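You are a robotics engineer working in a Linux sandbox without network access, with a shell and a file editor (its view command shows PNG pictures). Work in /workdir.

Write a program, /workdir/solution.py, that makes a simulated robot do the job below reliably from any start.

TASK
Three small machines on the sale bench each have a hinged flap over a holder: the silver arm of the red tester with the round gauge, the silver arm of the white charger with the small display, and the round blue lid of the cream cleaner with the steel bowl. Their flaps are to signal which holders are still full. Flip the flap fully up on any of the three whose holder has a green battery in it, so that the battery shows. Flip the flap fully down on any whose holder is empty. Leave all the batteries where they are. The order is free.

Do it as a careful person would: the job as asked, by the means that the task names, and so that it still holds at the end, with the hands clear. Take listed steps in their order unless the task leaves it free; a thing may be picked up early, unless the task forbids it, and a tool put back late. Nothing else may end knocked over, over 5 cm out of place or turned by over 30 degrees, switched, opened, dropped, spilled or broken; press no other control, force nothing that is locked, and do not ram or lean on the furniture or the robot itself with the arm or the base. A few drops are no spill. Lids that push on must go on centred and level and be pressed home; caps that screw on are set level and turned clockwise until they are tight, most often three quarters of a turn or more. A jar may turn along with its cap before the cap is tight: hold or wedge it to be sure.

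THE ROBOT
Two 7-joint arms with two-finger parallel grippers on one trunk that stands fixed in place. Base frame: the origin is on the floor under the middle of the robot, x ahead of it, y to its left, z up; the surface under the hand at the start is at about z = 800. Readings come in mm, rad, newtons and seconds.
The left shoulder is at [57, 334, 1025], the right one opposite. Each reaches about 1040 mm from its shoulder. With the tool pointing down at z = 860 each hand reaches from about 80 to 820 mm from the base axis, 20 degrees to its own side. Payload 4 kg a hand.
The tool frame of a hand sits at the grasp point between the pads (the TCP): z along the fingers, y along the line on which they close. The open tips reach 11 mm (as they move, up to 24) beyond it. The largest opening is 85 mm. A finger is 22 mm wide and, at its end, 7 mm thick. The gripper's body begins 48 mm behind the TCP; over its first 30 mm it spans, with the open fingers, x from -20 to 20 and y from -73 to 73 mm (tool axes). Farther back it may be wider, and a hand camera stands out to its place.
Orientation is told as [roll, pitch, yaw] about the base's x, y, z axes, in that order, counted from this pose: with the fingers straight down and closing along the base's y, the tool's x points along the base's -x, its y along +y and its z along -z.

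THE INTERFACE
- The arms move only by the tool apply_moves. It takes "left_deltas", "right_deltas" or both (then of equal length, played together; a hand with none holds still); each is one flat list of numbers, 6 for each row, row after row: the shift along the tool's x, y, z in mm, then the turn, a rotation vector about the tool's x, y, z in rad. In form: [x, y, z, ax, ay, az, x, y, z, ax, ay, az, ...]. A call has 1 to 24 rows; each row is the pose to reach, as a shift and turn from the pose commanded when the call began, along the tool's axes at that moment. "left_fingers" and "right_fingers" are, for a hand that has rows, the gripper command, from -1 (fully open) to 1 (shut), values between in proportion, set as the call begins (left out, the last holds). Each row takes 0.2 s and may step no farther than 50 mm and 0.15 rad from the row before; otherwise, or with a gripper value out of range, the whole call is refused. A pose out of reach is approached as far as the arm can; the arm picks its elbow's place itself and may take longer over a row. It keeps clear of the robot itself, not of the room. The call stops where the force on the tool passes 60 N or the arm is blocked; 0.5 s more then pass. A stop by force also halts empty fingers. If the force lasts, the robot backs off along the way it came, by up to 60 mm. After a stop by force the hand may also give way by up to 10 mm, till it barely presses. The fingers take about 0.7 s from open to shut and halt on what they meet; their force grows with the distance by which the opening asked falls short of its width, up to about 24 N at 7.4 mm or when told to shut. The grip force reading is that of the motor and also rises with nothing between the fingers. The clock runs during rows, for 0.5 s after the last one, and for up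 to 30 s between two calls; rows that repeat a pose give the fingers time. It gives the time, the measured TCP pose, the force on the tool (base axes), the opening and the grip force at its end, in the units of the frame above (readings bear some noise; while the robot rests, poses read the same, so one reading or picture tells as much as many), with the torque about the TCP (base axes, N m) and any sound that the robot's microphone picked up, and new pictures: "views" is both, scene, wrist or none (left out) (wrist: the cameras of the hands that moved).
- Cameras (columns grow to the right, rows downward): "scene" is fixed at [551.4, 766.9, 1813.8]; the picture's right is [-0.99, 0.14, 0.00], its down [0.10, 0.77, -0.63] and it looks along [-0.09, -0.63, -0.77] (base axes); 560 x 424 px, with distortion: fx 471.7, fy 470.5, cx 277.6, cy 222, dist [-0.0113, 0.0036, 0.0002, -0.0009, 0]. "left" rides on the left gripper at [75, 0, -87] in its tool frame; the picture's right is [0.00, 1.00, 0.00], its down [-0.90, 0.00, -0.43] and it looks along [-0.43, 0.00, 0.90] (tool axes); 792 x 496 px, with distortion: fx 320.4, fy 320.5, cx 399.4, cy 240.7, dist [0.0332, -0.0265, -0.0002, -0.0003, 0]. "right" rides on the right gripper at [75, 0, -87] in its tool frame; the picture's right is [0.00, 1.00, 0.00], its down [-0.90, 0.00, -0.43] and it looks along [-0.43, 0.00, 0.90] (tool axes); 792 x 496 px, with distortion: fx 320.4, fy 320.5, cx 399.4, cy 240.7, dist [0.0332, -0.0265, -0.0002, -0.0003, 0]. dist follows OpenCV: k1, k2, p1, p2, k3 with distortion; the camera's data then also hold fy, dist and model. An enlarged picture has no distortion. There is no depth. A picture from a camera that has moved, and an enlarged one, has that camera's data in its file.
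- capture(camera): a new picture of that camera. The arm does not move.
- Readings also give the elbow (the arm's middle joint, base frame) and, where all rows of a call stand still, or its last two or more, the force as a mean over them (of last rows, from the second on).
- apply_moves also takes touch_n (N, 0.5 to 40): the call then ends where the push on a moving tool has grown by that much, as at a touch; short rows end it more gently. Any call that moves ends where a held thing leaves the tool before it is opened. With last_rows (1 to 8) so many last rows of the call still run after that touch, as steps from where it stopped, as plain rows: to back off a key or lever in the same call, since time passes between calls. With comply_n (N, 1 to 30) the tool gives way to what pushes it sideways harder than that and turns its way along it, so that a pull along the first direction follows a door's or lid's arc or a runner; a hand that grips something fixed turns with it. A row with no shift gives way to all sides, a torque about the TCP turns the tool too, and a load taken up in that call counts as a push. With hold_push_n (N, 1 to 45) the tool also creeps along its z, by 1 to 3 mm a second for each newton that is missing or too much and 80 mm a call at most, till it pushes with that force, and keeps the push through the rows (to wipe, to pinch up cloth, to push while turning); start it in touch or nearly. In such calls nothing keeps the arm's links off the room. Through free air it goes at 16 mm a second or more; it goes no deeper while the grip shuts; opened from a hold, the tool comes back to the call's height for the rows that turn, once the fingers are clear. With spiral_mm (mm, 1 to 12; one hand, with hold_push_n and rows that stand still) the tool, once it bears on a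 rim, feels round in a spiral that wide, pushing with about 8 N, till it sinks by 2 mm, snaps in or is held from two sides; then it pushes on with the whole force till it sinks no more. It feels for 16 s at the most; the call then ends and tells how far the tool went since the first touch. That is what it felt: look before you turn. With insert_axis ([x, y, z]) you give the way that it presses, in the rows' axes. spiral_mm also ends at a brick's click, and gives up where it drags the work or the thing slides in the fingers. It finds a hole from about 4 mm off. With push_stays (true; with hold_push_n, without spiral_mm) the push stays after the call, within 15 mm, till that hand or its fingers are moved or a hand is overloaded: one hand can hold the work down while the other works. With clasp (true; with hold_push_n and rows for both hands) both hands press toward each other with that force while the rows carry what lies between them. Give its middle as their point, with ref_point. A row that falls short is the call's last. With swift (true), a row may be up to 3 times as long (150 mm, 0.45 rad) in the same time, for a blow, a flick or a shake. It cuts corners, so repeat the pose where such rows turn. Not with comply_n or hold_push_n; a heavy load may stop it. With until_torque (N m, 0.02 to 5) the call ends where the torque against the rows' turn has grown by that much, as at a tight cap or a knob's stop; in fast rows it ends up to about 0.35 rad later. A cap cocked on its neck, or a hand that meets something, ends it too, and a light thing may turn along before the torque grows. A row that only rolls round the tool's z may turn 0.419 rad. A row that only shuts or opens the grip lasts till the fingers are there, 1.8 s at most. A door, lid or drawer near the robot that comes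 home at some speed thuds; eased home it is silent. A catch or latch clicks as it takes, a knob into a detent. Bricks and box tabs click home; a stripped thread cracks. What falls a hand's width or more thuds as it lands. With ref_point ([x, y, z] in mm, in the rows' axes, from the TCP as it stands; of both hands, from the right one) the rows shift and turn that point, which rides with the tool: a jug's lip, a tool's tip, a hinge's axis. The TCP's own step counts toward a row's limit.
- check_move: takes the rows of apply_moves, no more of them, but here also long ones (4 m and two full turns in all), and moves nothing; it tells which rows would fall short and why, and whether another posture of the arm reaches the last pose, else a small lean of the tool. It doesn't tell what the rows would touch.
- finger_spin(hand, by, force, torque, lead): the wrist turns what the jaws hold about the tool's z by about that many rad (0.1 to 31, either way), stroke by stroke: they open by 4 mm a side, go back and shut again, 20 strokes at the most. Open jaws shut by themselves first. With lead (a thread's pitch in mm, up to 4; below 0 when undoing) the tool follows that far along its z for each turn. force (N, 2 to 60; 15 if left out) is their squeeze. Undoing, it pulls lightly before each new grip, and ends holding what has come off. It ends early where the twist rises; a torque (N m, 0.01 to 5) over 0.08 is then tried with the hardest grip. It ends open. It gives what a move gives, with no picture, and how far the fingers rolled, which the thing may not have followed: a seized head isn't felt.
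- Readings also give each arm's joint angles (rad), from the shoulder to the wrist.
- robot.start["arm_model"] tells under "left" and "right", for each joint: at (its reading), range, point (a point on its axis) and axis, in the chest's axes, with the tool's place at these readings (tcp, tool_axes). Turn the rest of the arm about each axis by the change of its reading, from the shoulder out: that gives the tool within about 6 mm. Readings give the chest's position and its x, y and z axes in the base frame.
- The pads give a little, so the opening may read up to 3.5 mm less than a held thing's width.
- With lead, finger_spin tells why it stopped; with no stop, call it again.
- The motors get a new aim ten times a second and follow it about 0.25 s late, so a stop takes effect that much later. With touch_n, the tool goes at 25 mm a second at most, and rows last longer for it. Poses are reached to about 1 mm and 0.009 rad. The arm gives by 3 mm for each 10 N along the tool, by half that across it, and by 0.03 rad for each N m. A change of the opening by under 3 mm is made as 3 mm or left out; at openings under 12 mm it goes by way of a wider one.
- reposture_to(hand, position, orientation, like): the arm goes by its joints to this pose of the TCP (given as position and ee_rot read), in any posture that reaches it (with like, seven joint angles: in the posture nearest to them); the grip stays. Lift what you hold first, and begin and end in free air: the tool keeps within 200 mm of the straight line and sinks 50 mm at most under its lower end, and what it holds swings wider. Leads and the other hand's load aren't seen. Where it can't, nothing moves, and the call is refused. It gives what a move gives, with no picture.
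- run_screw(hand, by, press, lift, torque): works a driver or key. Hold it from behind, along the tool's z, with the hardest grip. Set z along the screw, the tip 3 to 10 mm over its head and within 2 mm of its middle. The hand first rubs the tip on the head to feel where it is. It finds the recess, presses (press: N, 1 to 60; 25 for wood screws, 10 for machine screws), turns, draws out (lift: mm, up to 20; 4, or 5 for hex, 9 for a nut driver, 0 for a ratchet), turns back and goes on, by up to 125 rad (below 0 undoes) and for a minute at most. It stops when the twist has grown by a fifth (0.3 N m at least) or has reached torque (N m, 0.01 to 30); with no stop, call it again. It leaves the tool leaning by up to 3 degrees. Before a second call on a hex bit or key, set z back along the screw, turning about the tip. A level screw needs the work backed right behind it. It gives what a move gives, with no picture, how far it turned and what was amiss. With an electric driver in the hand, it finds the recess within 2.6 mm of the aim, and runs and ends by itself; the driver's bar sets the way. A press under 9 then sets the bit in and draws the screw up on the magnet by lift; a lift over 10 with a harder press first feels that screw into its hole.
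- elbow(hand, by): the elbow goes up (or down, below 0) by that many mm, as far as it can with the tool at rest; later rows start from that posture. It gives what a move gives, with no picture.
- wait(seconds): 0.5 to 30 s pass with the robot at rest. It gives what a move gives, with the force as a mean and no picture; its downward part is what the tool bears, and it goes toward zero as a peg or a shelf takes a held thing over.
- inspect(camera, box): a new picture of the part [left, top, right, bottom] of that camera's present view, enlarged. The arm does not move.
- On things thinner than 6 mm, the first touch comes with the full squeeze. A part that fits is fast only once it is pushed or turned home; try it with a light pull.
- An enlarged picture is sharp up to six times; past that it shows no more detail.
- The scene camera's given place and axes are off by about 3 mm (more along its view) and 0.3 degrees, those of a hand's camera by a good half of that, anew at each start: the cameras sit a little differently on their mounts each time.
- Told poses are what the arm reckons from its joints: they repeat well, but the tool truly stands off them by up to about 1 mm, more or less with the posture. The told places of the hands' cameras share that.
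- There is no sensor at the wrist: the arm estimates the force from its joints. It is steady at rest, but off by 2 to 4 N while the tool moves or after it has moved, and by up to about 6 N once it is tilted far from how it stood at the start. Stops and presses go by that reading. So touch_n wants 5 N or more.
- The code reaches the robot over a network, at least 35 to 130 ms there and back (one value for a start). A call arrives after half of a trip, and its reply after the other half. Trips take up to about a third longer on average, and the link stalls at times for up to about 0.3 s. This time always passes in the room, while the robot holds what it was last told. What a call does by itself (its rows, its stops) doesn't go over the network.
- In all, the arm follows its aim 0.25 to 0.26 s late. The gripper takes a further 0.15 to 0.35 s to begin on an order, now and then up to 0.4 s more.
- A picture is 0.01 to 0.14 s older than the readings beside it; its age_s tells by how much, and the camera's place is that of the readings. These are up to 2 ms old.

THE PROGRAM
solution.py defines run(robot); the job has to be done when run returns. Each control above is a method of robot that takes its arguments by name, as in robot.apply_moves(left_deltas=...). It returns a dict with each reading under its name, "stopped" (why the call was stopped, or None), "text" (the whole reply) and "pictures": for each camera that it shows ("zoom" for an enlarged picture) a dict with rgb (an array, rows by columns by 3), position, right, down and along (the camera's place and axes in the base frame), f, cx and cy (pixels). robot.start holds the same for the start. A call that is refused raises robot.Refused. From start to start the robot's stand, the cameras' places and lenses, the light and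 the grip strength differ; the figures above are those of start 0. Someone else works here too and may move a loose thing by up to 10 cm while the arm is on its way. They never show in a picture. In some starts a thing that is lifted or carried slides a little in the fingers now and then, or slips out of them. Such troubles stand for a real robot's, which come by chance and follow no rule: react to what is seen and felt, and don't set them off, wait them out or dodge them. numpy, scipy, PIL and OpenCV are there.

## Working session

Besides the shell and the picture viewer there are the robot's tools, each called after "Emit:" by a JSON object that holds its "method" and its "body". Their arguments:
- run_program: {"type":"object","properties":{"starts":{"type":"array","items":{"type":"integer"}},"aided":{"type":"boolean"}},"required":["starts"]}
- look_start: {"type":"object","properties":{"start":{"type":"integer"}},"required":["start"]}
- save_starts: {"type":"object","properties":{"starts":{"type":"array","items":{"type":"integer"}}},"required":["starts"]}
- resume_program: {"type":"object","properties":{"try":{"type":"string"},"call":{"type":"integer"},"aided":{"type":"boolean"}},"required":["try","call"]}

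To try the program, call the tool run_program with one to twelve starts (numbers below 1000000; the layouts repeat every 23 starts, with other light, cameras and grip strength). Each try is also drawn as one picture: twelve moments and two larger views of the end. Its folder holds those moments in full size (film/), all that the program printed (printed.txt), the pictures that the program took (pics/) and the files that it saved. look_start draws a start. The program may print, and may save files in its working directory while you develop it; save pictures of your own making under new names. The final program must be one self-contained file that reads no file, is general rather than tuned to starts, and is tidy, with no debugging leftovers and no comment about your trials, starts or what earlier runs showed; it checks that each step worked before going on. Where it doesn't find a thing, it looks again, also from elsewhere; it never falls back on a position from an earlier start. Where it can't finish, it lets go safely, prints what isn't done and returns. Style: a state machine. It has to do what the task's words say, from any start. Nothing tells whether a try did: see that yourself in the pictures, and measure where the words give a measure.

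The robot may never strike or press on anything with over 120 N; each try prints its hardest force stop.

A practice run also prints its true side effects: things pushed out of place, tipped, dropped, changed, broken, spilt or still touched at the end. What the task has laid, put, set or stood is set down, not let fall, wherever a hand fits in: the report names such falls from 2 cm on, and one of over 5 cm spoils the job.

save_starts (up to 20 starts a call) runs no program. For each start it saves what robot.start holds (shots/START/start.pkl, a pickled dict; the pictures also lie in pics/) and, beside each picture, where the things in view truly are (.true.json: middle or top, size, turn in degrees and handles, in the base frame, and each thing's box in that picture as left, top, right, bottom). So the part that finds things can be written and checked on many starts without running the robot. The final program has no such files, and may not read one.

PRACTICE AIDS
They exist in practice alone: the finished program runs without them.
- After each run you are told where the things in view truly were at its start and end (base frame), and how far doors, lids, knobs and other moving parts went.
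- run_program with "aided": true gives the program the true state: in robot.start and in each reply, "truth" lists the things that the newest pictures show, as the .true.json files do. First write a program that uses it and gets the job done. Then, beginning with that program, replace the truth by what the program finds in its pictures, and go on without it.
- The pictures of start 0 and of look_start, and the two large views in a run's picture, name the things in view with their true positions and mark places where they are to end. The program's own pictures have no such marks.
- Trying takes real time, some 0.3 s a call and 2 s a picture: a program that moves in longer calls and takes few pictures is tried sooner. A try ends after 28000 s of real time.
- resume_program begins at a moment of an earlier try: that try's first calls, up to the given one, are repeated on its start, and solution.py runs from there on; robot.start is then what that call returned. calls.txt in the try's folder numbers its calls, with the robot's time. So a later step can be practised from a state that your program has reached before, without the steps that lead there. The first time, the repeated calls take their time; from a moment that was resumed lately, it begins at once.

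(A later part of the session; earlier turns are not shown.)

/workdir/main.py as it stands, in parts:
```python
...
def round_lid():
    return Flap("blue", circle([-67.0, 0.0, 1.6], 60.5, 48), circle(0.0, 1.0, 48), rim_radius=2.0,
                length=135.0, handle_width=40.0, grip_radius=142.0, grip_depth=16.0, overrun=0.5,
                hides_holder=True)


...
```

```bash
cd /workdir; for s in 3 1 2; do echo == $s; grep -v locate $(find runs/013_start$s -name log.txt) | sed 's/cream \|white \|red //' | awk '!/ mv / || /op 3[0-9]/ || /heard/' | cut -c1-130; done
```

```text
== 3
  FIT cleaner hinge [ 801.3 -179.2  903.4] yaw 0.1 mount [-3.5 -0. ] screws 012013
  ANGLE cleaner 99.0 c 0.55 2nd 0.18 bat [0, 0]
SHOVED cleaner
  HOVER cleaner [25.1 42.4 28.3 81.7]
  FIT cleaner hinge [ 833.2 -197.8  903.3] yaw -8.7 mount [-3.4 -0. ] screws 012013
  ANGLE cleaner 99.0 c 0.50 2nd 0.20 bat [0, 0]
  HOVER cleaner [124.1 123.9   0.4   0.3]
    mv r 60.3 err [-0.1 -1.   0.2] F [-0.8, -3.5, 1.1] op 38.8 
    mv r 70.0 err [-1.2 -0.2  0.1] F [-0.3, -3.7, 3.0] op 38.8 
    mv r 74.8 err [-0.7 -0.2  4.8] F [-2.7, -4.3, 9.8] op 38.8 
  FIT cleaner hinge [ 833.1 -197.6  903.3] yaw -8.7 mount [-3.3  0.1] screws 012013
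  ANGLE cleaner -0.5 c 0.51 2nd 0.15 bat [0, 0]
  FIT charger hinge [750.9  20.4 908. ] yaw -0.3 mount [-0.3 -0.1] screws 0130123
  ANGLE charger 5.0 c 0.43 2nd 0.09 bat [299, 261]
SHOVED charger
  HOVER charger [18.5 45.  23.8 41. ]
  FIT charger hinge [773.5   2.4 907.9] yaw -13.2 mount [-0.5  0.1] screws 0130123
  ANGLE charger 4.5 c 0.40 2nd 0.19 bat [269, 252]
  HOVER charger [0.2 0.4 0.2 0.3]
    mv l 125.5 err [-1.3 -1.4 -0. ] F [-2.2, -0.7, -0.7] op 31.6 
    mv l 130.7 err [-1.8 -1.3  0.7] F [-4.8, 0.2, 1.1] op 31.6 
    mv l 135.5 err [-2.3 -1.   1. ] F [-3.7, -0.1, 0.8] op 31.6 
  FIT charger hinge [774.7   2.1 908. ] yaw -13.3 mount [-0.  -0.2] screws 0130123
  ANGLE charger 100.5 c 0.18 2nd 0.13 bat [323, 295]
  FIT tester hinge [691.5 221.  896. ] yaw -0.3 mount [ 0.5 -0.2] screws 012012
  ANGLE tester 101.0 c 0.49 2nd 0.09 bat [0, 0]
SHOVED tester
  HOVER tester [41.6 17.7 44.4 22.4]
  FIT tester hinge [725.2 237.6 896. ] yaw 11.6 mount [ 0.  -0.2] screws 012012
  ANGLE tester 100.5 c 0.55 2nd 0.13 bat [0, 0]
  HOVER tester [86.3  1.1  0.8  1.2]
    mv l 184.9 err [-0.4 -0.7  0.4] F [-0.5, 0.4, 0.3] op 31.6 
    mv l 190.3 err [-1.2 -0.8  0.1] F [-2.7, 1.7, 1.6] op 31.6 
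    mv l 195.2 err [-1.5 -0.5  1.3] F [-3.8, 1.6, 3.2] op 31.6 heard: click 
  FIT tester hinge [723.8 237.9 896. ] yaw 10.8 mount [-0.2 -0.1] screws 01012
  ANGLE tester 1.0 c 0.35 2nd 0.06 bat [0, 0]
== 1
  FIT cleaner hinge [ 853.  -229.6  903.2] yaw -0.0 mount [-1.2  0. ] screws 012013
  ANGLE cleaner 99.0 c 0.54 2nd 0.19 bat [0, 0]
  HOVER cleaner [123.7 123.9   0.4   0.8]
    mv r 36.5 err [-0.4 -0.9 -0.1] F [1.3, -3.4, -0.9] op 39.2 
    mv r 43.4 err [-2.2 -1.4  0.6] F [-2.2, -3.2, 1.2] op 38.9 
    mv r 45.7 err [-1.9 -1.5  0.5] F [2.0, 0.0, -2.2] op 55.9 heard: thud 
  FIT cleaner hinge [ 853.  -230.   903.1] yaw -0.1 mount [-0.9 -0.1] screws 012013
  ANGLE cleaner 0.0 c 0.50 2nd 0.14 bat [0, 0]
  FIT charger hinge [801.8 -29.9 908.1] yaw -0.1 mount [-0.7  0. ] screws 0123013
  ANGLE charger 4.5 c 0.42 2nd 0.11 bat [263, 319]
  HOVER charger [0.5 0.2 0.7 0.8]
    mv r 65.8 err [-0.4 -0.5  0.2] F [0.1, 0.8, -0.3] op 31.4 
    mv r 69.8 err [ 0.1 -0.9  1. ] F [-2.8, -5.0, -2.1] op 31.4 
  FIT charger hinge [801.9 -30.9 908.1] yaw -1.1 mount [-0.8  0. ] screws 0123013
  ANGLE charger 75.5 c 0.37 2nd 0.12 bat [359, 396]
  HOVER charger [ 0.4  0.3 85.6  0.2]
    mv r 89.9 err [-0.1 -0.4 -0.6] F [0.8, -3.6, -0.5] op 31.4 
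    mv r 91.5 err [-1.9  0.5  0.3] F [-2.0, -2.2, 0.7] op 31.4 
    mv r 96.3 err [-1.5  0.6  0.6] F [-1.0, -2.5, -0.1] op 31.4 
  FIT charger hinge [804.3 -30.7 908. ] yaw 0.0 mount [-0.6  0.1] screws 0123013
  ANGLE charger 99.5 c 0.23 2nd 0.13 bat [335, 377]
  FIT tester hinge [741.  171.2 896.1] yaw 0.1 mount [-1.1  0. ] screws 012012
  ANGLE tester 100.0 c 0.46 2nd 0.10 bat [0, 0]
  HOVER tester [85.9  0.3  0.3  0.4]
    mv l 123.6 err [ 0.5 -0.1  0.2] F [-1.2, 0.0, 0.1] op 31.4 
    mv l 127.6 err [ 0.3 -0.5  1.2] F [1.2, 0.1, 3.7] op 31.4 
  FIT tester hinge [740.1 171.2 896.1] yaw -0.4 mount [-0.9  0. ] screws 01012
  ANGLE tester 31.5 c 0.31 2nd 0.12 bat [0, 0]
  HOVER tester [0.5 0.4 0.5 0.5]
    mv l 145.5 err [-0.6 -0.3 -0.1] F [1.1, -1.3, 0.5] op 31.4 
    mv l 147.5 err [-0.1 -0.3  1.6] F [-1.1, -0.2, 3.8] op 31.4 
    mv l 152.4 err [-0.  0.  3.] F [-2.8, 2.4, 6.0] op 31.4 heard: click 
  FIT tester hinge [739.5 171.6 896.1] yaw -0.7 mount [-0.9  0.1] screws 01012
  ANGLE tester 0.5 c 0.17 2nd 0.08 bat [0, 0]
== 2
  FIT charger hinge [748.7 -33.3 907.9] yaw -0.0 mount [ 1. -0.] screws 0123013
  ANGLE charger 5.0 c 0.42 2nd 0.12 bat [257, 311]
  HOVER charger [0.7 0.9 0.9 1. ]
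    mv r 30.4 err [-0.2  2.4  1.1] F [0.7, 2.8, 1.1] op 31.7 
    mv r 35.5 err [ 0.5 -1.   1.8] F [-3.0, -0.2, 1.8] op 31.7 
    mv r 40.3 err [-0.4 -0.9  2.3] F [-4.2, 0.4, 2.1] op 31.7 
    mv r 49.2 err [ 0.  -0.2  1. ] F [-1.1, 1.7, 1.3] op 32.7 
    mv r 56.1 err [ 0.3 -0.1  0.6] F [0.5, 1.3, 0.2] op 32.7 
  FIT cleaner hinge [ 799.5 -232.6  903. ] yaw 0.0 mount [0.5 0.1] screws 012013
  ANGLE cleaner 99.0 c 0.55 2nd 0.18 bat [822, 753]
  HOVER cleaner [73.  85.1  1.3  0.6]
    mv r 76.9 err [-0.1  1.1  0.5] F [-0.9, 4.2, 0.4] op 38.3 
    mv r 86.5 err [-5.   1.3 -0.9] F [-8.2, 3.8, 2.6] op 38.3 
    mv r 91.3 err [-5.2  0.8  1.9] F [-9.2, 4.2, 3.8] op 38.3 
  FIT tester hinge [689.5 171.2 895.7] yaw -0.3 mount [ 3.6 -0.5] screws 012012
  ANGLE tester 100.5 c 0.46 2nd 0.10 bat [0, 0]
    mv l 109.2 err [-0.2  0.1  0.3] F [-0.8, -1.0, 1.4] op 32.7 
    mv l 117.8 err [ 0.5 -0.8  0.9] F [-0.2, -1.3, 1.9] op 32.7 
  FIT tester hinge [686.  176.2 895.6] yaw -1.8 mount [ 4.6 -0.4] screws 01012
  ANGLE tester 101.0 c 0.45 2nd 0.07 bat [288, 407]
  HOVER tester [86.2  0.6  0.3  0.6]
    mv l 135.3 err [ 0.1 -1.4  0.9] F [0.2, -3.6, 1.9] op 31.7 
    mv l 140.7 err [-1.  -1.4  2.5] F [-2.9, -4.2, 4.4] op 31.7 
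    mv l 145.5 err [-1.1 -1.4  6. ] F [-4.1, -1.9, 10.4] op 31.7 
STAGED
  FIT cleaner hinge [ 800.2 -232.9  903. ] yaw 0.1 mount [0.5 0. ] screws 012013
  ANGLE cleaner -0.5 c 0.47 2nd 0.13 bat [0, 0]
  HOVER cleaner [  0.6   0.8 124.5 124.4]
    mv r 173.8 err [-0.9  1.5  0. ] F [-0.2, 5.1, -0.5] op 39.3 
    mv r 183.6 err [-0.7 -0.6 -0.1] F [-2.7, 1.0, -8.6] op 38.9 
    mv r 188.3 err [-1.   0.2 -0.5] F [-2.1, 1.5, -9.0] op 38.9 
  FIT cleaner hinge [ 809.  -234.3  903. ] yaw -0.5 mount [0.4 0.1] screws 012013
  ANGLE cleaner 98.5 c 0.55 2nd 0.18 bat [821, 709]
  FIT charger hinge [749.8 -36.5 907.9] yaw -1.9 mount [ 0.8 -0.1] screws 01230123
  ANGLE charger 99.5 c 0.27 2nd 0.10 bat [26, 83]
  HOVER charger [1.2 1.6 1.4 1.4]
    mv r 213.1 err [-0.4  2.3  1. ] F [1.2, 3.8, 1.2] op 31.7 
    mv r 218.4 err [-0.5  1.7  1.3] F [0.3, 4.8, 4.8] op 31.7 
    mv r 223.2 err [-0.6  1.7  3. ] F [-1.0, 3.2, 5.8] op 31.7 heard: click 
  FIT charger hinge [750.1 -38.  907.9] yaw -2.5 mount [ 0.9 -0. ] screws 0123013
  ANGLE charger 0.5 c 0.40 2nd 0.09 bat [18, 20]
  FIT tester hinge [684.6 176.3 895.7] yaw -2.6 mount [ 4.  -0.4] screws 01012
  ANGLE tester 5.0 c 0.39 2nd 0.06 bat [206, 312]
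  HOVER tester [2.1 2.3 2.5 2.9]
    mv l 250.4 err [ 0.4 -1.7  0.2] F [-0.9, -4.3, 0.2] op 31.7 
    mv l 255.5 err [-0.4 -1.2  1.3] F [-4.6, -3.3, 1.6] op 31.7 
    mv l 260.3 err [-0.5 -1.1  1.6] F [-3.7, -2.2, 2.6] op 31.7 
  FIT tester hinge [686.5 177.1 895.7] yaw -3.7 mount [ 3.8 -0.5] screws 01012
  ANGLE tester 100.5 c 0.47 2nd 0.07 bat [296, 420]
```

View /workdir/runs/013_start2/film.png

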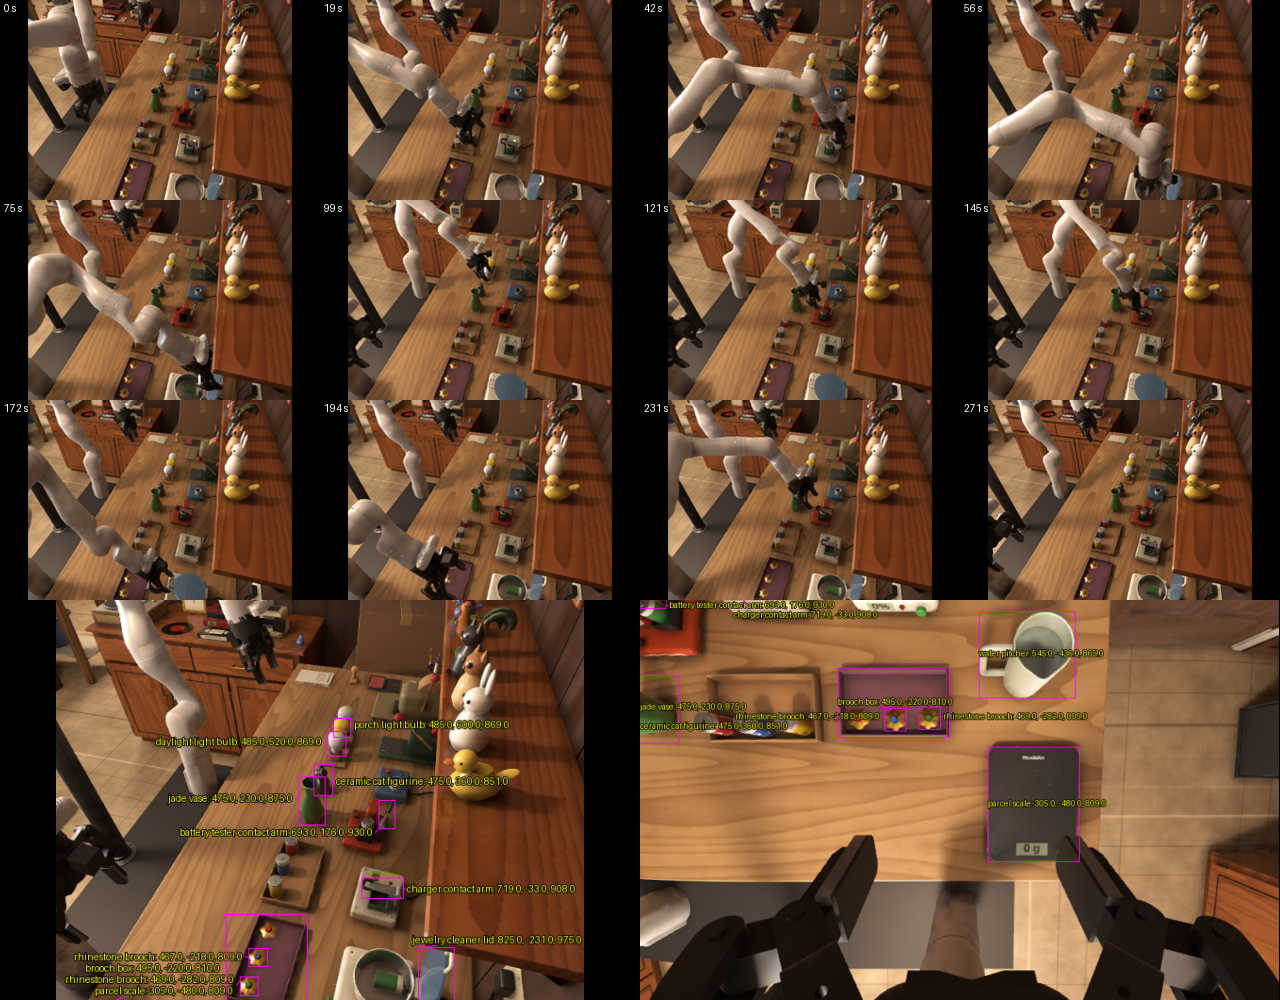

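```bash
cd /workdir && sed -i 's/grip_radius=142.0, grip_depth=16.0/grip_radius=140.5, grip_depth=16.0/' main.py && cat main.py dbg.py > solution.py && python3 -c "import solution"
```

```text
(no output)
```

Emit:
{"method": "run_program", "body": {"starts": [9,10,11,12,13,14,15,16]}}

```text
start 9: the program ran to its end; ended at 137 s after 77 calls; force stops 0; side effects: none; picture: runs/014_start9/film.png
truly, at the start (base frame, mm): battery tester contact arm middle [696.0, 220.0, 930.0], turned to 100.0 degrees (shut 0.0, open 100.0); jewelry cleaner lid middle [815.0, -180.0, 975.0], turned to 100.0 degrees (shut 0.0, open 100.0); charger contact arm middle [717.0, 20.0, 910.0], turned to 4.1 degrees (shut 0.0, open 100.0); daylight light bulb middle [485.0, 570.0, 869.0], turned 90.0 degrees; porch light bulb middle [485.0, 650.0, 869.0], turned 90.0 degrees; frosted light bulb middle [485.0, 730.0, 869.0], turned 90.0 degrees; flashlight battery middle [454.0, 4.0, 834.0], turned -95.0 degrees; rhinestone brooch middle [468.0, -100.0, 809.0], turned -86.0 degrees; ceramic cat figurine middle [475.0, 410.0, 851.0], turned -90.0 degrees; bulb holder block middle [485.0, 650.0, 820.0], turned -90.0 degrees; rhinestone brooch middle [467.0, -168.0, 809.0], turned -86.0 degrees; flashlight battery middle [452.0, 74.0, 834.0], turned -84.0 degrees; brooch box middle [495.0, -170.0, 810.0], turned -90.0 degrees; rhinestone brooch middle [469.0, -232.0, 809.0], turned -97.0 degrees; rechargeable battery middle [515.0, 60.0, 834.0], turned 90.0 degrees; battery box middle [485.0, 70.0, 812.0], turned -90.0 degrees
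truly, at the end (base frame, mm): battery tester contact arm middle [657.0, 220.0, 896.0], turned to -0.0 degrees (shut 0.0, open 100.0); jewelry cleaner lid middle [730.0, -180.0, 904.0], turned to -0.0 degrees (shut 0.0, open 100.0); charger contact arm middle [756.0, 20.0, 942.0], turned to 100.0 degrees (shut 0.0, open 100.0); jade vase middle [475.0, 280.0, 875.0], turned -90.0 degrees; ceramic cat figurine middle [475.0, 410.0, 851.0], turned -90.0 degrees; parcel scale middle [305.0, -430.0, 809.0], turned -90.0 degrees; water pitcher middle [545.0, -386.0, 865.0], turned 90.0 degrees; daylight light bulb middle [485.0, 570.0, 869.0], turned 90.0 degrees; parcel scale tare button middle [219.0, -485.0, 819.0], slid to -0.0 (shut 0.0, open 2.0); rhinestone brooch middle [469.0, -232.0, 809.0], turned -97.0 degrees; flashlight battery middle [454.0, 144.0, 834.0], turned -87.0 degrees
truly, parts that move: battery tester contact arm turns from 0 (shut) to 100 (open) degrees: 100 at the start, -0 to 100 on the way, -0 at the end; jewelry cleaner lid turns from 0 (shut) to 100 (open) degrees: 100 at the start, -0 to 100 on the way, -0 at the end; charger contact arm turns from 0 (shut) to 100 (open) degrees: 4.1 at the start, 4.1 to 100 on the way, 100 at the end; parcel scale tare button slides from 0 (shut) to 2 (open) mm: -0 at the start, -0 to -0 on the way, -0 at the end; jewelry cleaner start button slides from 0 (shut) to 4 (open) mm: -0 at the start, -0 to -0 on the way, -0 at the end; cash box lid turns from 0 (shut) to 105 (open) degrees: -0 at the start, -0 to -0 on the way, -0 at the end; battery test button slides from 0 (shut) to 4 (open) mm: -0 at the start, -0 to -0 on the way, -0 at the end; gauge needle turns from 0 (shut) to 120 (open) degrees: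 -0 at the start, -0 to -0 on the way, -0 at the end
Done: the cream cleaner is empty, flap down.
Done: the white charger holds a battery, flap up.
Done: the red tester is empty, flap down.

start 10: the program ran to its end; ended at 127 s after 77 calls; force stops 0; side effects: none; picture: runs/014_start10/film.png
truly, at the start (base frame, mm): battery tester contact arm middle [746.0, 170.0, 930.0], turned to 100.0 degrees (shut 0.0, open 100.0); jewelry cleaner lid middle [865.0, -230.0, 975.0], turned to 100.0 degrees (shut 0.0, open 100.0); charger contact arm middle [767.0, -30.0, 910.0], turned to 4.1 degrees (shut 0.0, open 100.0); daylight light bulb middle [535.0, 520.0, 869.0], turned 90.0 degrees; porch light bulb middle [535.0, 600.0, 869.0], turned 90.0 degrees; frosted light bulb middle [535.0, 680.0, 869.0], turned 90.0 degrees; flashlight battery middle [504.0, -46.0, 834.0], turned -95.0 degrees; flashlight battery middle [502.0, 24.0, 834.0], turned -84.0 degrees; rhinestone brooch middle [518.0, -150.0, 809.0], turned -86.0 degrees; rhinestone brooch middle [517.0, -218.0, 809.0], turned -86.0 degrees; bulb holder block middle [535.0, 600.0, 820.0], turned -90.0 degrees; rechargeable battery middle [565.0, 10.0, 834.0], turned 90.0 degrees; brooch box middle [545.0, -220.0, 810.0], turned -90.0 degrees; rhinestone brooch middle [519.0, -282.0, 809.0], turned -97.0 degrees; flashlight battery middle [504.0, 94.0, 834.0], turned -87.0 degrees
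truly, at the end (base frame, mm): battery tester contact arm middle [708.0, 169.0, 896.0], turned to 0.0 degrees (shut 0.0, open 100.0); jewelry cleaner lid middle [780.0, -230.0, 904.0], turned to -0.0 degrees (shut 0.0, open 100.0); charger contact arm middle [808.0, -32.0, 942.0], turned to 99.9 degrees (shut 0.0, open 100.0); jade vase middle [525.0, 230.0, 875.0], turned -90.0 degrees; ceramic cat figurine middle [525.0, 360.0, 851.0], turned -90.0 degrees; parcel scale middle [355.0, -480.0, 809.0], turned -90.0 degrees; daylight light bulb middle [535.0, 520.0, 869.0], turned 90.0 degrees; parcel scale tare button middle [269.0, -535.0, 819.0], slid to -0.0 (shut 0.0, open 2.0); rhinestone brooch middle [519.0, -282.0, 809.0], turned -97.0 degrees; water pitcher middle [595.0, -436.0, 865.0], turned 90.0 degrees
truly, parts that move: battery tester contact arm turns from 0 (shut) to 100 (open) degrees: 100 at the start, -0 to 100 on the way, 0 at the end; jewelry cleaner lid turns from 0 (shut) to 100 (open) degrees: 100 at the start, -0 to 100 on the way, -0 at the end; charger contact arm turns from 0 (shut) to 100 (open) degrees: 4.1 at the start, 4.1 to 99.9 on the way, 99.9 at the end; parcel scale tare button slides from 0 (shut) to 2 (open) mm: -0 at the start, -0 to -0 on the way, -0 at the end; jewelry cleaner start button slides from 0 (shut) to 4 (open) mm: -0 at the start, -0 to -0 on the way, -0 at the end; cash box lid turns from 0 (shut) to 105 (open) degrees: -0 at the start, -0 to -0 on the way, -0 at the end; gauge needle turns from 0 (shut) to 120 (open) degrees: -0 at the start, -0 to -0 on the way, -0 at the end; battery test button slides from 0 (shut) to 4 (open) mm: -0 at the start, -0 to -0 on the way, -0 at the end
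Done: the cream cleaner is empty, flap down.
Done: the white charger holds a battery, flap up.
Done: the red tester is empty, flap down.

start 11: the program ran to its end; ended at 136 s after 77 calls; force stops 0; side effects: none; picture: runs/014_start11/film.png
truly, at the start (base frame, mm): battery tester contact arm middle [696.0, 170.0, 930.0], turned to 100.0 degrees (shut 0.0, open 100.0); jewelry cleaner lid middle [815.0, -230.0, 975.0], turned to 100.0 degrees (shut 0.0, open 100.0); charger contact arm middle [717.0, -30.0, 910.0], turned to 4.1 degrees (shut 0.0, open 100.0); jade vase middle [475.0, 230.0, 875.0], turned -90.0 degrees; flashlight battery middle [454.0, 94.0, 834.0], turned -87.0 degrees; ceramic cat figurine middle [475.0, 360.0, 851.0], turned -90.0 degrees; flashlight battery middle [452.0, 24.0, 834.0], turned -84.0 degrees; battery test button middle [609.0, 235.0, 835.0], slid to -0.0 (shut 0.0, open 4.0); rechargeable battery middle [515.0, 10.0, 834.0], turned 90.0 degrees; flashlight battery middle [454.0, -46.0, 834.0], turned -95.0 degrees; battery box middle [485.0, 20.0, 812.0], turned -90.0 degrees; battery tester middle [645.0, 200.0, 847.0], turned -90.0 degrees; rhinestone brooch middle [468.0, -150.0, 809.0], turned -86.0 degrees; rhinestone brooch middle [467.0, -218.0, 809.0], turned -86.0 degrees; ceramic cat figurine middle [789.0, 204.0, 1371.0], turned -83.0 degrees; brooch box middle [495.0, -220.0, 810.0], turned -90.0 degrees
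truly, at the end (base frame, mm): battery tester contact arm middle [658.0, 169.0, 896.0], turned to 0.0 degrees (shut 0.0, open 100.0); jewelry cleaner lid middle [730.0, -230.0, 904.0], turned to -0.0 degrees (shut 0.0, open 100.0); charger contact arm middle [757.0, -30.0, 942.0], turned to 100.0 degrees (shut 0.0, open 100.0); jade vase middle [475.0, 230.0, 875.0], turned -90.0 degrees; ceramic cat figurine middle [475.0, 360.0, 851.0], turned -90.0 degrees; daylight light bulb middle [485.0, 520.0, 869.0], turned 90.0 degrees; parcel scale middle [305.0, -480.0, 809.0], turned -90.0 degrees; water pitcher middle [545.0, -436.0, 865.0], turned 90.0 degrees; rhinestone brooch middle [469.0, -282.0, 809.0], turned -97.0 degrees; rhinestone brooch middle [467.0, -218.0, 809.0], turned -86.0 degrees; parcel scale tare button middle [219.0, -535.0, 819.0], slid to -0.0 (shut 0.0, open 2.0); brooch box middle [495.0, -220.0, 810.0], turned -90.0 degrees
truly, parts that move: battery tester contact arm turns from 0 (shut) to 100 (open) degrees: 100 at the start, -0 to 100 on the way, 0 at the end; jewelry cleaner lid turns from 0 (shut) to 100 (open) degrees: 100 at the start, -0 to 100 on the way, -0 at the end; charger contact arm turns from 0 (shut) to 100 (open) degrees: 4.1 at the start, 4.1 to 100 on the way, 100 at the end; battery test button slides from 0 (shut) to 4 (open) mm: -0 at the start, -0 to -0 on the way, -0 at the end; parcel scale tare button slides from 0 (shut) to 2 (open) mm: -0 at the start, -0 to -0 on the way, -0 at the end; jewelry cleaner start button slides from 0 (shut) to 4 (open) mm: -0 at the start, -0 to -0 on the way, -0 at the end; cash box lid turns from 0 (shut) to 105 (open) degrees: -0 at the start, -0 to -0 on the way, -0 at the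 end; gauge needle turns from 0 (shut) to 120 (open) degrees: -0 at the start, -0 to -0 on the way, -0 at the end
Done: the cream cleaner is empty, flap down.
Done: the white charger holds a battery, flap up.
Done: the red tester is empty, flap down.

start 12: the program ran to its end; ended at 134 s after 77 calls; force stops 0; side effects: none; picture: runs/014_start12/film.png
truly, at the start (base frame, mm): battery tester contact arm middle [696.0, 220.0, 930.0], turned to 100.0 degrees (shut 0.0, open 100.0); jewelry cleaner lid middle [815.0, -180.0, 975.0], turned to 100.0 degrees (shut 0.0, open 100.0); charger contact arm middle [717.0, 20.0, 910.0], turned to 4.1 degrees (shut 0.0, open 100.0); flashlight battery middle [454.0, 4.0, 834.0], turned -95.0 degrees; rhinestone brooch middle [468.0, -100.0, 809.0], turned -86.0 degrees; jade vase middle [475.0, 280.0, 875.0], turned -90.0 degrees; rhinestone brooch middle [467.0, -168.0, 809.0], turned -86.0 degrees; flashlight battery middle [454.0, 144.0, 834.0], turned -87.0 degrees; brooch box middle [495.0, -170.0, 810.0], turned -90.0 degrees; flashlight battery middle [452.0, 74.0, 834.0], turned -84.0 degrees; rhinestone brooch middle [469.0, -232.0, 809.0], turned -97.0 degrees; rechargeable battery middle [515.0, 60.0, 834.0], turned 90.0 degrees
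truly, at the end (base frame, mm): battery tester contact arm middle [655.0, 219.0, 896.0], turned to 0.0 degrees (shut 0.0, open 100.0); jewelry cleaner lid middle [730.0, -180.0, 904.0], turned to -0.0 degrees (shut 0.0, open 100.0); charger contact arm middle [757.0, 19.0, 942.0], turned to 99.8 degrees (shut 0.0, open 100.0); jade vase middle [475.0, 280.0, 875.0], turned -90.0 degrees; ceramic cat figurine middle [475.0, 410.0, 851.0], turned -90.0 degrees; parcel scale middle [305.0, -430.0, 809.0], turned -90.0 degrees; water pitcher middle [545.0, -386.0, 865.0], turned 90.0 degrees; daylight light bulb middle [485.0, 570.0, 869.0], turned 90.0 degrees; parcel scale tare button middle [219.0, -485.0, 819.0], slid to -0.0 (shut 0.0, open 2.0); rhinestone brooch middle [469.0, -232.0, 809.0], turned -97.0 degrees; flashlight battery middle [454.0, 144.0, 834.0], turned -87.0 degrees
truly, parts that move: battery tester contact arm turns from 0 (shut) to 100 (open) degrees: 100 at the start, -0 to 100 on the way, 0 at the end; jewelry cleaner lid turns from 0 (shut) to 100 (open) degrees: 100 at the start, -0 to 100 on the way, -0 at the end; charger contact arm turns from 0 (shut) to 100 (open) degrees: 4.1 at the start, 4.1 to 100 on the way, 99.8 at the end; parcel scale tare button slides from 0 (shut) to 2 (open) mm: -0 at the start, -0 to -0 on the way, -0 at the end; jewelry cleaner start button slides from 0 (shut) to 4 (open) mm: -0 at the start, -0 to -0 on the way, -0 at the end; cash box lid turns from 0 (shut) to 105 (open) degrees: -0 at the start, -0 to -0 on the way, -0 at the end; battery test button slides from 0 (shut) to 4 (open) mm: -0 at the start, -0 to -0 on the way, -0 at the end; gauge needle turns from 0 (shut) to 120 (open) degrees: -0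 at the start, -0 to -0 on the way, -0 at the end
Done: the cream cleaner is empty, flap down.
Done: the white charger holds a battery, flap up.
Done: the red tester is empty, flap down.

start 13: the program ran to its end; ended at 130 s after 77 calls; force stops 0; side effects: none; picture: runs/014_start13/film.png
truly, at the start (base frame, mm): battery tester contact arm middle [746.0, 170.0, 930.0], turned to 100.0 degrees (shut 0.0, open 100.0); jewelry cleaner lid middle [865.0, -230.0, 975.0], turned to 100.0 degrees (shut 0.0, open 100.0); charger contact arm middle [767.0, -30.0, 910.0], turned to 4.1 degrees (shut 0.0, open 100.0); daylight light bulb middle [535.0, 520.0, 869.0], turned 90.0 degrees; porch light bulb middle [535.0, 600.0, 869.0], turned 90.0 degrees; frosted light bulb middle [535.0, 680.0, 869.0], turned 90.0 degrees; flashlight battery middle [504.0, -46.0, 834.0], turned -95.0 degrees; rhinestone brooch middle [518.0, -150.0, 809.0], turned -86.0 degrees; flashlight battery middle [502.0, 24.0, 834.0], turned -84.0 degrees; rhinestone brooch middle [517.0, -218.0, 809.0], turned -86.0 degrees; bulb holder block middle [535.0, 600.0, 820.0], turned -90.0 degrees
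truly, at the end (base frame, mm): battery tester contact arm middle [707.0, 170.0, 896.0], turned to 0.0 degrees (shut 0.0, open 100.0); jewelry cleaner lid middle [779.0, -230.0, 904.0], turned to -0.0 degrees (shut 0.0, open 100.0); charger contact arm middle [808.0, -29.0, 942.0], turned to 99.9 degrees (shut 0.0, open 100.0); jade vase middle [525.0, 230.0, 875.0], turned -90.0 degrees; ceramic cat figurine middle [525.0, 360.0, 851.0], turned -90.0 degrees; parcel scale middle [355.0, -480.0, 809.0], turned -90.0 degrees; daylight light bulb middle [535.0, 520.0, 869.0], turned 90.0 degrees; parcel scale tare button middle [269.0, -535.0, 819.0], slid to -0.0 (shut 0.0, open 2.0); rhinestone brooch middle [519.0, -282.0, 809.0], turned -97.0 degrees; water pitcher middle [595.0, -436.0, 865.0], turned 90.0 degrees
truly, parts that move: battery tester contact arm turns from 0 (shut) to 100 (open) degrees: 100 at the start, -0 to 100 on the way, 0 at the end; jewelry cleaner lid turns from 0 (shut) to 100 (open) degrees: 100 at the start, -0 to 100 on the way, -0 at the end; charger contact arm turns from 0 (shut) to 100 (open) degrees: 4.1 at the start, 4.1 to 100 on the way, 99.9 at the end; parcel scale tare button slides from 0 (shut) to 2 (open) mm: -0 at the start, -0 to -0 on the way, -0 at the end; jewelry cleaner start button slides from 0 (shut) to 4 (open) mm: -0 at the start, -0 to -0 on the way, -0 at the end; cash box lid turns from 0 (shut) to 105 (open) degrees: -0 at the start, -0 to -0 on the way, -0 at the end; gauge needle turns from 0 (shut) to 120 (open) degrees: -0 at the start, -0 to -0 on the way, -0 at the end; battery test button slides from 0 (shut) to 4 (open) mm: -0 at the start, -0 to -0 on the way, -0 at the end
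Done: the cream cleaner is empty, flap down.
Done: the white charger holds a battery, flap up.
Done: the red tester is empty, flap down.

start 14: the program ran to its end; ended at 129 s after 77 calls; force stops 0; side effects: none; picture: runs/014_start14/film.png
truly, at the start (base frame, mm): battery tester contact arm middle [696.0, 170.0, 930.0], turned to 100.0 degrees (shut 0.0, open 100.0); jewelry cleaner lid middle [815.0, -230.0, 975.0], turned to 100.0 degrees (shut 0.0, open 100.0); charger contact arm middle [717.0, -30.0, 910.0], turned to 4.1 degrees (shut 0.0, open 100.0); daylight light bulb middle [485.0, 520.0, 869.0], turned 90.0 degrees; porch light bulb middle [485.0, 600.0, 869.0], turned 90.0 degrees; frosted light bulb middle [485.0, 680.0, 869.0], turned 90.0 degrees; rhinestone brooch middle [467.0, -218.0, 809.0], turned -86.0 degrees; rhinestone brooch middle [468.0, -150.0, 809.0], turned -86.0 degrees; brooch box middle [495.0, -220.0, 810.0], turned -90.0 degrees; rhinestone brooch middle [469.0, -282.0, 809.0], turned -97.0 degrees; flashlight battery middle [454.0, -46.0, 834.0], turned -95.0 degrees; bulb holder block middle [485.0, 600.0, 820.0], turned -90.0 degrees; flashlight battery middle [452.0, 24.0, 834.0], turned -84.0 degrees; rechargeable battery middle [515.0, 10.0, 834.0], turned 90.0 degrees; ceramic cat figurine middle [475.0, 360.0, 851.0], turned -90.0 degrees; jewelry cleaner start button middle [637.0, -275.0, 827.0], slid to -0.0 (shut 0.0, open 4.0)
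truly, at the end (base frame, mm): battery tester contact arm middle [657.0, 168.0, 896.0], turned to 0.0 degrees (shut 0.0, open 100.0); jewelry cleaner lid middle [730.0, -230.0, 904.0], turned to -0.0 degrees (shut 0.0, open 100.0); charger contact arm middle [757.0, -30.0, 942.0], turned to 100.0 degrees (shut 0.0, open 100.0); jade vase middle [475.0, 230.0, 875.0], turned -90.0 degrees; ceramic cat figurine middle [475.0, 360.0, 851.0], turned -90.0 degrees; daylight light bulb middle [485.0, 520.0, 869.0], turned 90.0 degrees; parcel scale middle [305.0, -480.0, 809.0], turned -90.0 degrees; water pitcher middle [545.0, -436.0, 865.0], turned 90.0 degrees; rhinestone brooch middle [469.0, -282.0, 809.0], turned -97.0 degrees; rhinestone brooch middle [467.0, -218.0, 809.0], turned -86.0 degrees; brooch box middle [495.0, -220.0, 810.0], turned -90.0 degrees
truly, parts that move: battery tester contact arm turns from 0 (shut) to 100 (open) degrees: 100 at the start, -0 to 100 on the way, 0 at the end; jewelry cleaner lid turns from 0 (shut) to 100 (open) degrees: 100 at the start, -0 to 100 on the way, -0 at the end; charger contact arm turns from 0 (shut) to 100 (open) degrees: 4.1 at the start, 4.1 to 100 on the way, 100 at the end; jewelry cleaner start button slides from 0 (shut) to 4 (open) mm: -0 at the start, -0 to -0 on the way, -0 at the end; parcel scale tare button slides from 0 (shut) to 2 (open) mm: -0 at the start, -0 to -0 on the way, -0 at the end; cash box lid turns from 0 (shut) to 105 (open) degrees: -0 at the start, -0 to -0 on the way, -0 at the end; gauge needle turns from 0 (shut) to 120 (open) degrees: -0 at the start, -0 to -0 on the way, -0 at the end; battery test button slides from 0 (shut) to 4 (open) mm: -0 at the start, -0 to -0 on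 the way, -0 at the end
Done: the cream cleaner is empty, flap down.
Done: the white charger holds a battery, flap up.
Done: the red tester is empty, flap down.

start 15: the program ran to its end; ended at 136 s after 77 calls; force stops 0; side effects: none; picture: runs/014_start15/film.png
truly, at the start (base frame, mm): battery tester contact arm middle [696.0, 170.0, 930.0], turned to 100.0 degrees (shut 0.0, open 100.0); jewelry cleaner lid middle [815.0, -230.0, 975.0], turned to 100.0 degrees (shut 0.0, open 100.0); charger contact arm middle [717.0, -30.0, 910.0], turned to 4.1 degrees (shut 0.0, open 100.0); jade vase middle [475.0, 230.0, 875.0], turned -90.0 degrees; flashlight battery middle [454.0, 94.0, 834.0], turned -87.0 degrees; flashlight battery middle [454.0, -46.0, 834.0], turned -95.0 degrees; ceramic cat figurine middle [475.0, 360.0, 851.0], turned -90.0 degrees; flashlight battery middle [452.0, 24.0, 834.0], turned -84.0 degrees; rhinestone brooch middle [468.0, -150.0, 809.0], turned -86.0 degrees; rhinestone brooch middle [467.0, -218.0, 809.0], turned -86.0 degrees; battery test button middle [609.0, 235.0, 835.0], slid to -0.0 (shut 0.0, open 4.0); rechargeable battery middle [515.0, 10.0, 834.0], turned 90.0 degrees; brooch box middle [495.0, -220.0, 810.0], turned -90.0 degrees; rhinestone brooch middle [469.0, -282.0, 809.0], turned -97.0 degrees; battery box middle [485.0, 20.0, 812.0], turned -90.0 degrees; battery tester middle [645.0, 200.0, 847.0], turned -90.0 degrees
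truly, at the end (base frame, mm): battery tester contact arm middle [658.0, 168.0, 896.0], turned to 0.0 degrees (shut 0.0, open 100.0); jewelry cleaner lid middle [730.0, -230.0, 904.0], turned to -0.0 degrees (shut 0.0, open 100.0); charger contact arm middle [757.0, -31.0, 942.0], turned to 100.0 degrees (shut 0.0, open 100.0); jade vase middle [475.0, 230.0, 875.0], turned -90.0 degrees; ceramic cat figurine middle [475.0, 360.0, 851.0], turned -90.0 degrees; daylight light bulb middle [485.0, 520.0, 869.0], turned 90.0 degrees; parcel scale middle [305.0, -480.0, 809.0], turned -90.0 degrees; water pitcher middle [545.0, -436.0, 865.0], turned 90.0 degrees; rhinestone brooch middle [469.0, -282.0, 809.0], turned -97.0 degrees; rhinestone brooch middle [467.0, -218.0, 809.0], turned -86.0 degrees; parcel scale tare button middle [219.0, -535.0, 819.0], slid to -0.0 (shut 0.0, open 2.0); brooch box middle [495.0, -220.0, 810.0], turned -90.0 degrees
truly, parts that move: battery tester contact arm turns from 0 (shut) to 100 (open) degrees: 100 at the start, -0 to 100 on the way, 0 at the end; jewelry cleaner lid turns from 0 (shut) to 100 (open) degrees: 100 at the start, -0 to 100 on the way, -0 at the end; charger contact arm turns from 0 (shut) to 100 (open) degrees: 4.1 at the start, 4.1 to 100 on the way, 100 at the end; battery test button slides from 0 (shut) to 4 (open) mm: -0 at the start, -0 to -0 on the way, -0 at the end; parcel scale tare button slides from 0 (shut) to 2 (open) mm: -0 at the start, -0 to -0 on the way, -0 at the end; jewelry cleaner start button slides from 0 (shut) to 4 (open) mm: -0 at the start, -0 to -0 on the way, -0 at the end; cash box lid turns from 0 (shut) to 105 (open) degrees: -0 at the start, -0 to -0 on the way, -0 at the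 end; gauge needle turns from 0 (shut) to 120 (open) degrees: -0 at the start, -0 to -0 on the way, -0 at the end
Done: the cream cleaner is empty, flap down.
Done: the white charger holds a battery, flap up.
Done: the red tester is empty, flap down.

start 16: the program ran to its end; ended at 136 s after 77 calls; force stops 0; side effects: none; picture: runs/014_start16/film.png
truly, at the start (base frame, mm): battery tester contact arm middle [696.0, 170.0, 930.0], turned to 100.0 degrees (shut 0.0, open 100.0); jewelry cleaner lid middle [815.0, -230.0, 975.0], turned to 100.0 degrees (shut 0.0, open 100.0); charger contact arm middle [717.0, -30.0, 910.0], turned to 4.1 degrees (shut 0.0, open 100.0); daylight light bulb middle [485.0, 520.0, 869.0], turned 90.0 degrees; porch light bulb middle [485.0, 600.0, 869.0], turned 90.0 degrees; frosted light bulb middle [485.0, 680.0, 869.0], turned 90.0 degrees; bulb holder block middle [485.0, 600.0, 820.0], turned -90.0 degrees; ceramic cat figurine middle [475.0, 360.0, 851.0], turned -90.0 degrees; flashlight battery middle [454.0, -46.0, 834.0], turned -95.0 degrees; rhinestone brooch middle [467.0, -218.0, 809.0], turned -86.0 degrees; rhinestone brooch middle [468.0, -150.0, 809.0], turned -86.0 degrees; tag press lever middle [706.0, 578.0, 952.0], turned to -0.0 degrees (shut 0.0, open 38.0); rhinestone brooch middle [469.0, -282.0, 809.0], turned -97.0 degrees; brooch box middle [495.0, -220.0, 810.0], turned -90.0 degrees
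truly, at the end (base frame, mm): battery tester contact arm middle [657.0, 170.0, 896.0], turned to 0.0 degrees (shut 0.0, open 100.0); jewelry cleaner lid middle [730.0, -230.0, 904.0], turned to -0.0 degrees (shut 0.0, open 100.0); charger contact arm middle [758.0, -29.0, 942.0], turned to 100.0 degrees (shut 0.0, open 100.0); jade vase middle [475.0, 230.0, 875.0], turned -90.0 degrees; ceramic cat figurine middle [475.0, 360.0, 851.0], turned -90.0 degrees; daylight light bulb middle [485.0, 520.0, 869.0], turned 90.0 degrees; parcel scale middle [305.0, -480.0, 809.0], turned -90.0 degrees; water pitcher middle [545.0, -436.0, 865.0], turned 90.0 degrees; rhinestone brooch middle [469.0, -282.0, 809.0], turned -97.0 degrees; porch light bulb middle [485.0, 600.0, 869.0], turned 90.0 degrees; rhinestone brooch middle [467.0, -218.0, 809.0], turned -86.0 degrees; brooch box middle [495.0, -220.0, 810.0], turned -90.0 degrees
truly, parts that move: battery tester contact arm turns from 0 (shut) to 100 (open) degrees: 100 at the start, -0 to 100 on the way, 0 at the end; jewelry cleaner lid turns from 0 (shut) to 100 (open) degrees: 100 at the start, -0 to 100 on the way, -0 at the end; charger contact arm turns from 0 (shut) to 100 (open) degrees: 4.1 at the start, 4.1 to 100 on the way, 100 at the end; tag press lever turns from 0 (shut) to 38 (open) degrees: -0 at the start, -0 to -0 on the way, -0 at the end; parcel scale tare button slides from 0 (shut) to 2 (open) mm: -0 at the start, -0 to -0 on the way, -0 at the end; jewelry cleaner start button slides from 0 (shut) to 4 (open) mm: -0 at the start, -0 to -0 on the way, -0 at the end; cash box lid turns from 0 (shut) to 105 (open) degrees: -0 at the start, -0 to -0 on the way, -0 at the end; gauge needle turns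 from 0 (shut) to 120 (open) degrees: -0 at the start, -0 to -0 on the way, -0 at the end
Done: the cream cleaner is empty, flap down.
Done: the white charger holds a battery, flap up.
Done: the red tester is empty, flap down.
```

```bash
cd /workdir && cat > marg.py <<'E'
import glob,re,sys,numpy as np
np.set_printoptions(precision=2,suppress=True,linewidth=200)
T={}
def add(k,v): T.setdefault(k,[]).append(v)
for f in sorted(glob.glob(f'runs/{sys.argv[1]}*/**/log.txt',recursive=True)):
    seen={};cur=None;off=None
    for l in open(f):
        n=[float(x) for x in re.findall(r'-?\d+\.?\d*',l)];w=l.split()
        if w[0]=='FIT':
            cur=w[2];seen[cur]=seen.get(cur,0)+1;h=np.array({'cleaner':(802,-180),'charger':(751,20),'tester':(691,220)}[cur])
            e=n[:2]-h;e-=np.round(e/50)*50;add(f'{cur} {seen[cur]} xy err,shift,nscrews',[*e,n[4],len(w[-1])])
        if w[0]=='ANGLE': add(f'{cur} {seen[cur]} angle,c,ratio,green',[n[0],n[1],n[1]/n[3],np.mean(n[-2:])])
        if w[0]=='HOVER': add(f'{cur} hover min,count',[min(n),sum(x<3.5 for x in n)])
        if w[0]=='mv' and 25<n[7]<42: add(f'{cur} held |F|,op',[np.linalg.norm(n[4:7]),n[7]])
        if 'thud' in l or 'NOFIT' in l: print(f,l)
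for k,v in T.items(): print(f'{k:38s}',len(v),np.min(v,0),np.max(v,0))
E
python3 marg.py 014
```

```text
cleaner 1 xy err,shift,nscrews         8 [-1.4 -0.8 -2.8  5. ] [1.2 1.9 0.2 6. ]
cleaner 1 angle,c,ratio,green          8 [99.    0.53  3.06  0.  ] [99.5   0.56  3.5   0.  ]
cleaner hover min,count                8 [0.2 1. ] [0.9 2. ]
cleaner held |F|,op                    24 [ 2.06 38.8 ] [12.13 39.3 ]
cleaner 2 xy err,shift,nscrews         8 [-1.1 -0.7 -3.3  6. ] [1.1 2.5 0.4 6. ]
cleaner 2 angle,c,ratio,green          8 [-0.5   0.41  3.36  0.  ] [0.5 0.5 4.1 0. ]
charger 1 xy err,shift,nscrews         8 [-1.3 -0.6 -2.5  7. ] [1.3 2.  1.3 7. ]
charger 1 angle,c,ratio,green          8 [  4.5    0.43   3.67 261.  ] [  5.     0.44   4.4  288.5 ]
charger hover min,count                8 [0.1 4. ] [0.5 4. ]
charger held |F|,op                    24 [ 0.81 31.4 ] [ 7.12 31.7 ]
charger 2 xy err,shift,nscrews         8 [-0.2 -1.9 -2.5  7. ] [2.  3.1 1.5 7. ]
charger 2 angle,c,ratio,green          8 [ 99.5   0.2   2.  334. ] [101.     0.35   3.25 391.  ]
tester 1 xy err,shift,nscrews          8 [-1.4 -3.  -1.8  6. ] [3.4 0.9 2.5 6. ]
tester 1 angle,c,ratio,green           8 [100.     0.48   4.8    0.  ] [100.5    0.54   6.     0.  ]
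tester hover min,count                 8 [0.1 3. ] [0.7 3. ]
tester held |F|,op                     24 [ 1.77 31.4 ] [10.18 31.7 ]
tester 2 xy err,shift,nscrews          8 [-3.2 -6.  -1.7  5. ] [3.6 1.2 2.6 5. ]
tester 2 angle,c,ratio,green           8 [0.5  0.29 3.62 0.  ] [1.   0.35 4.43 0.  ]
```

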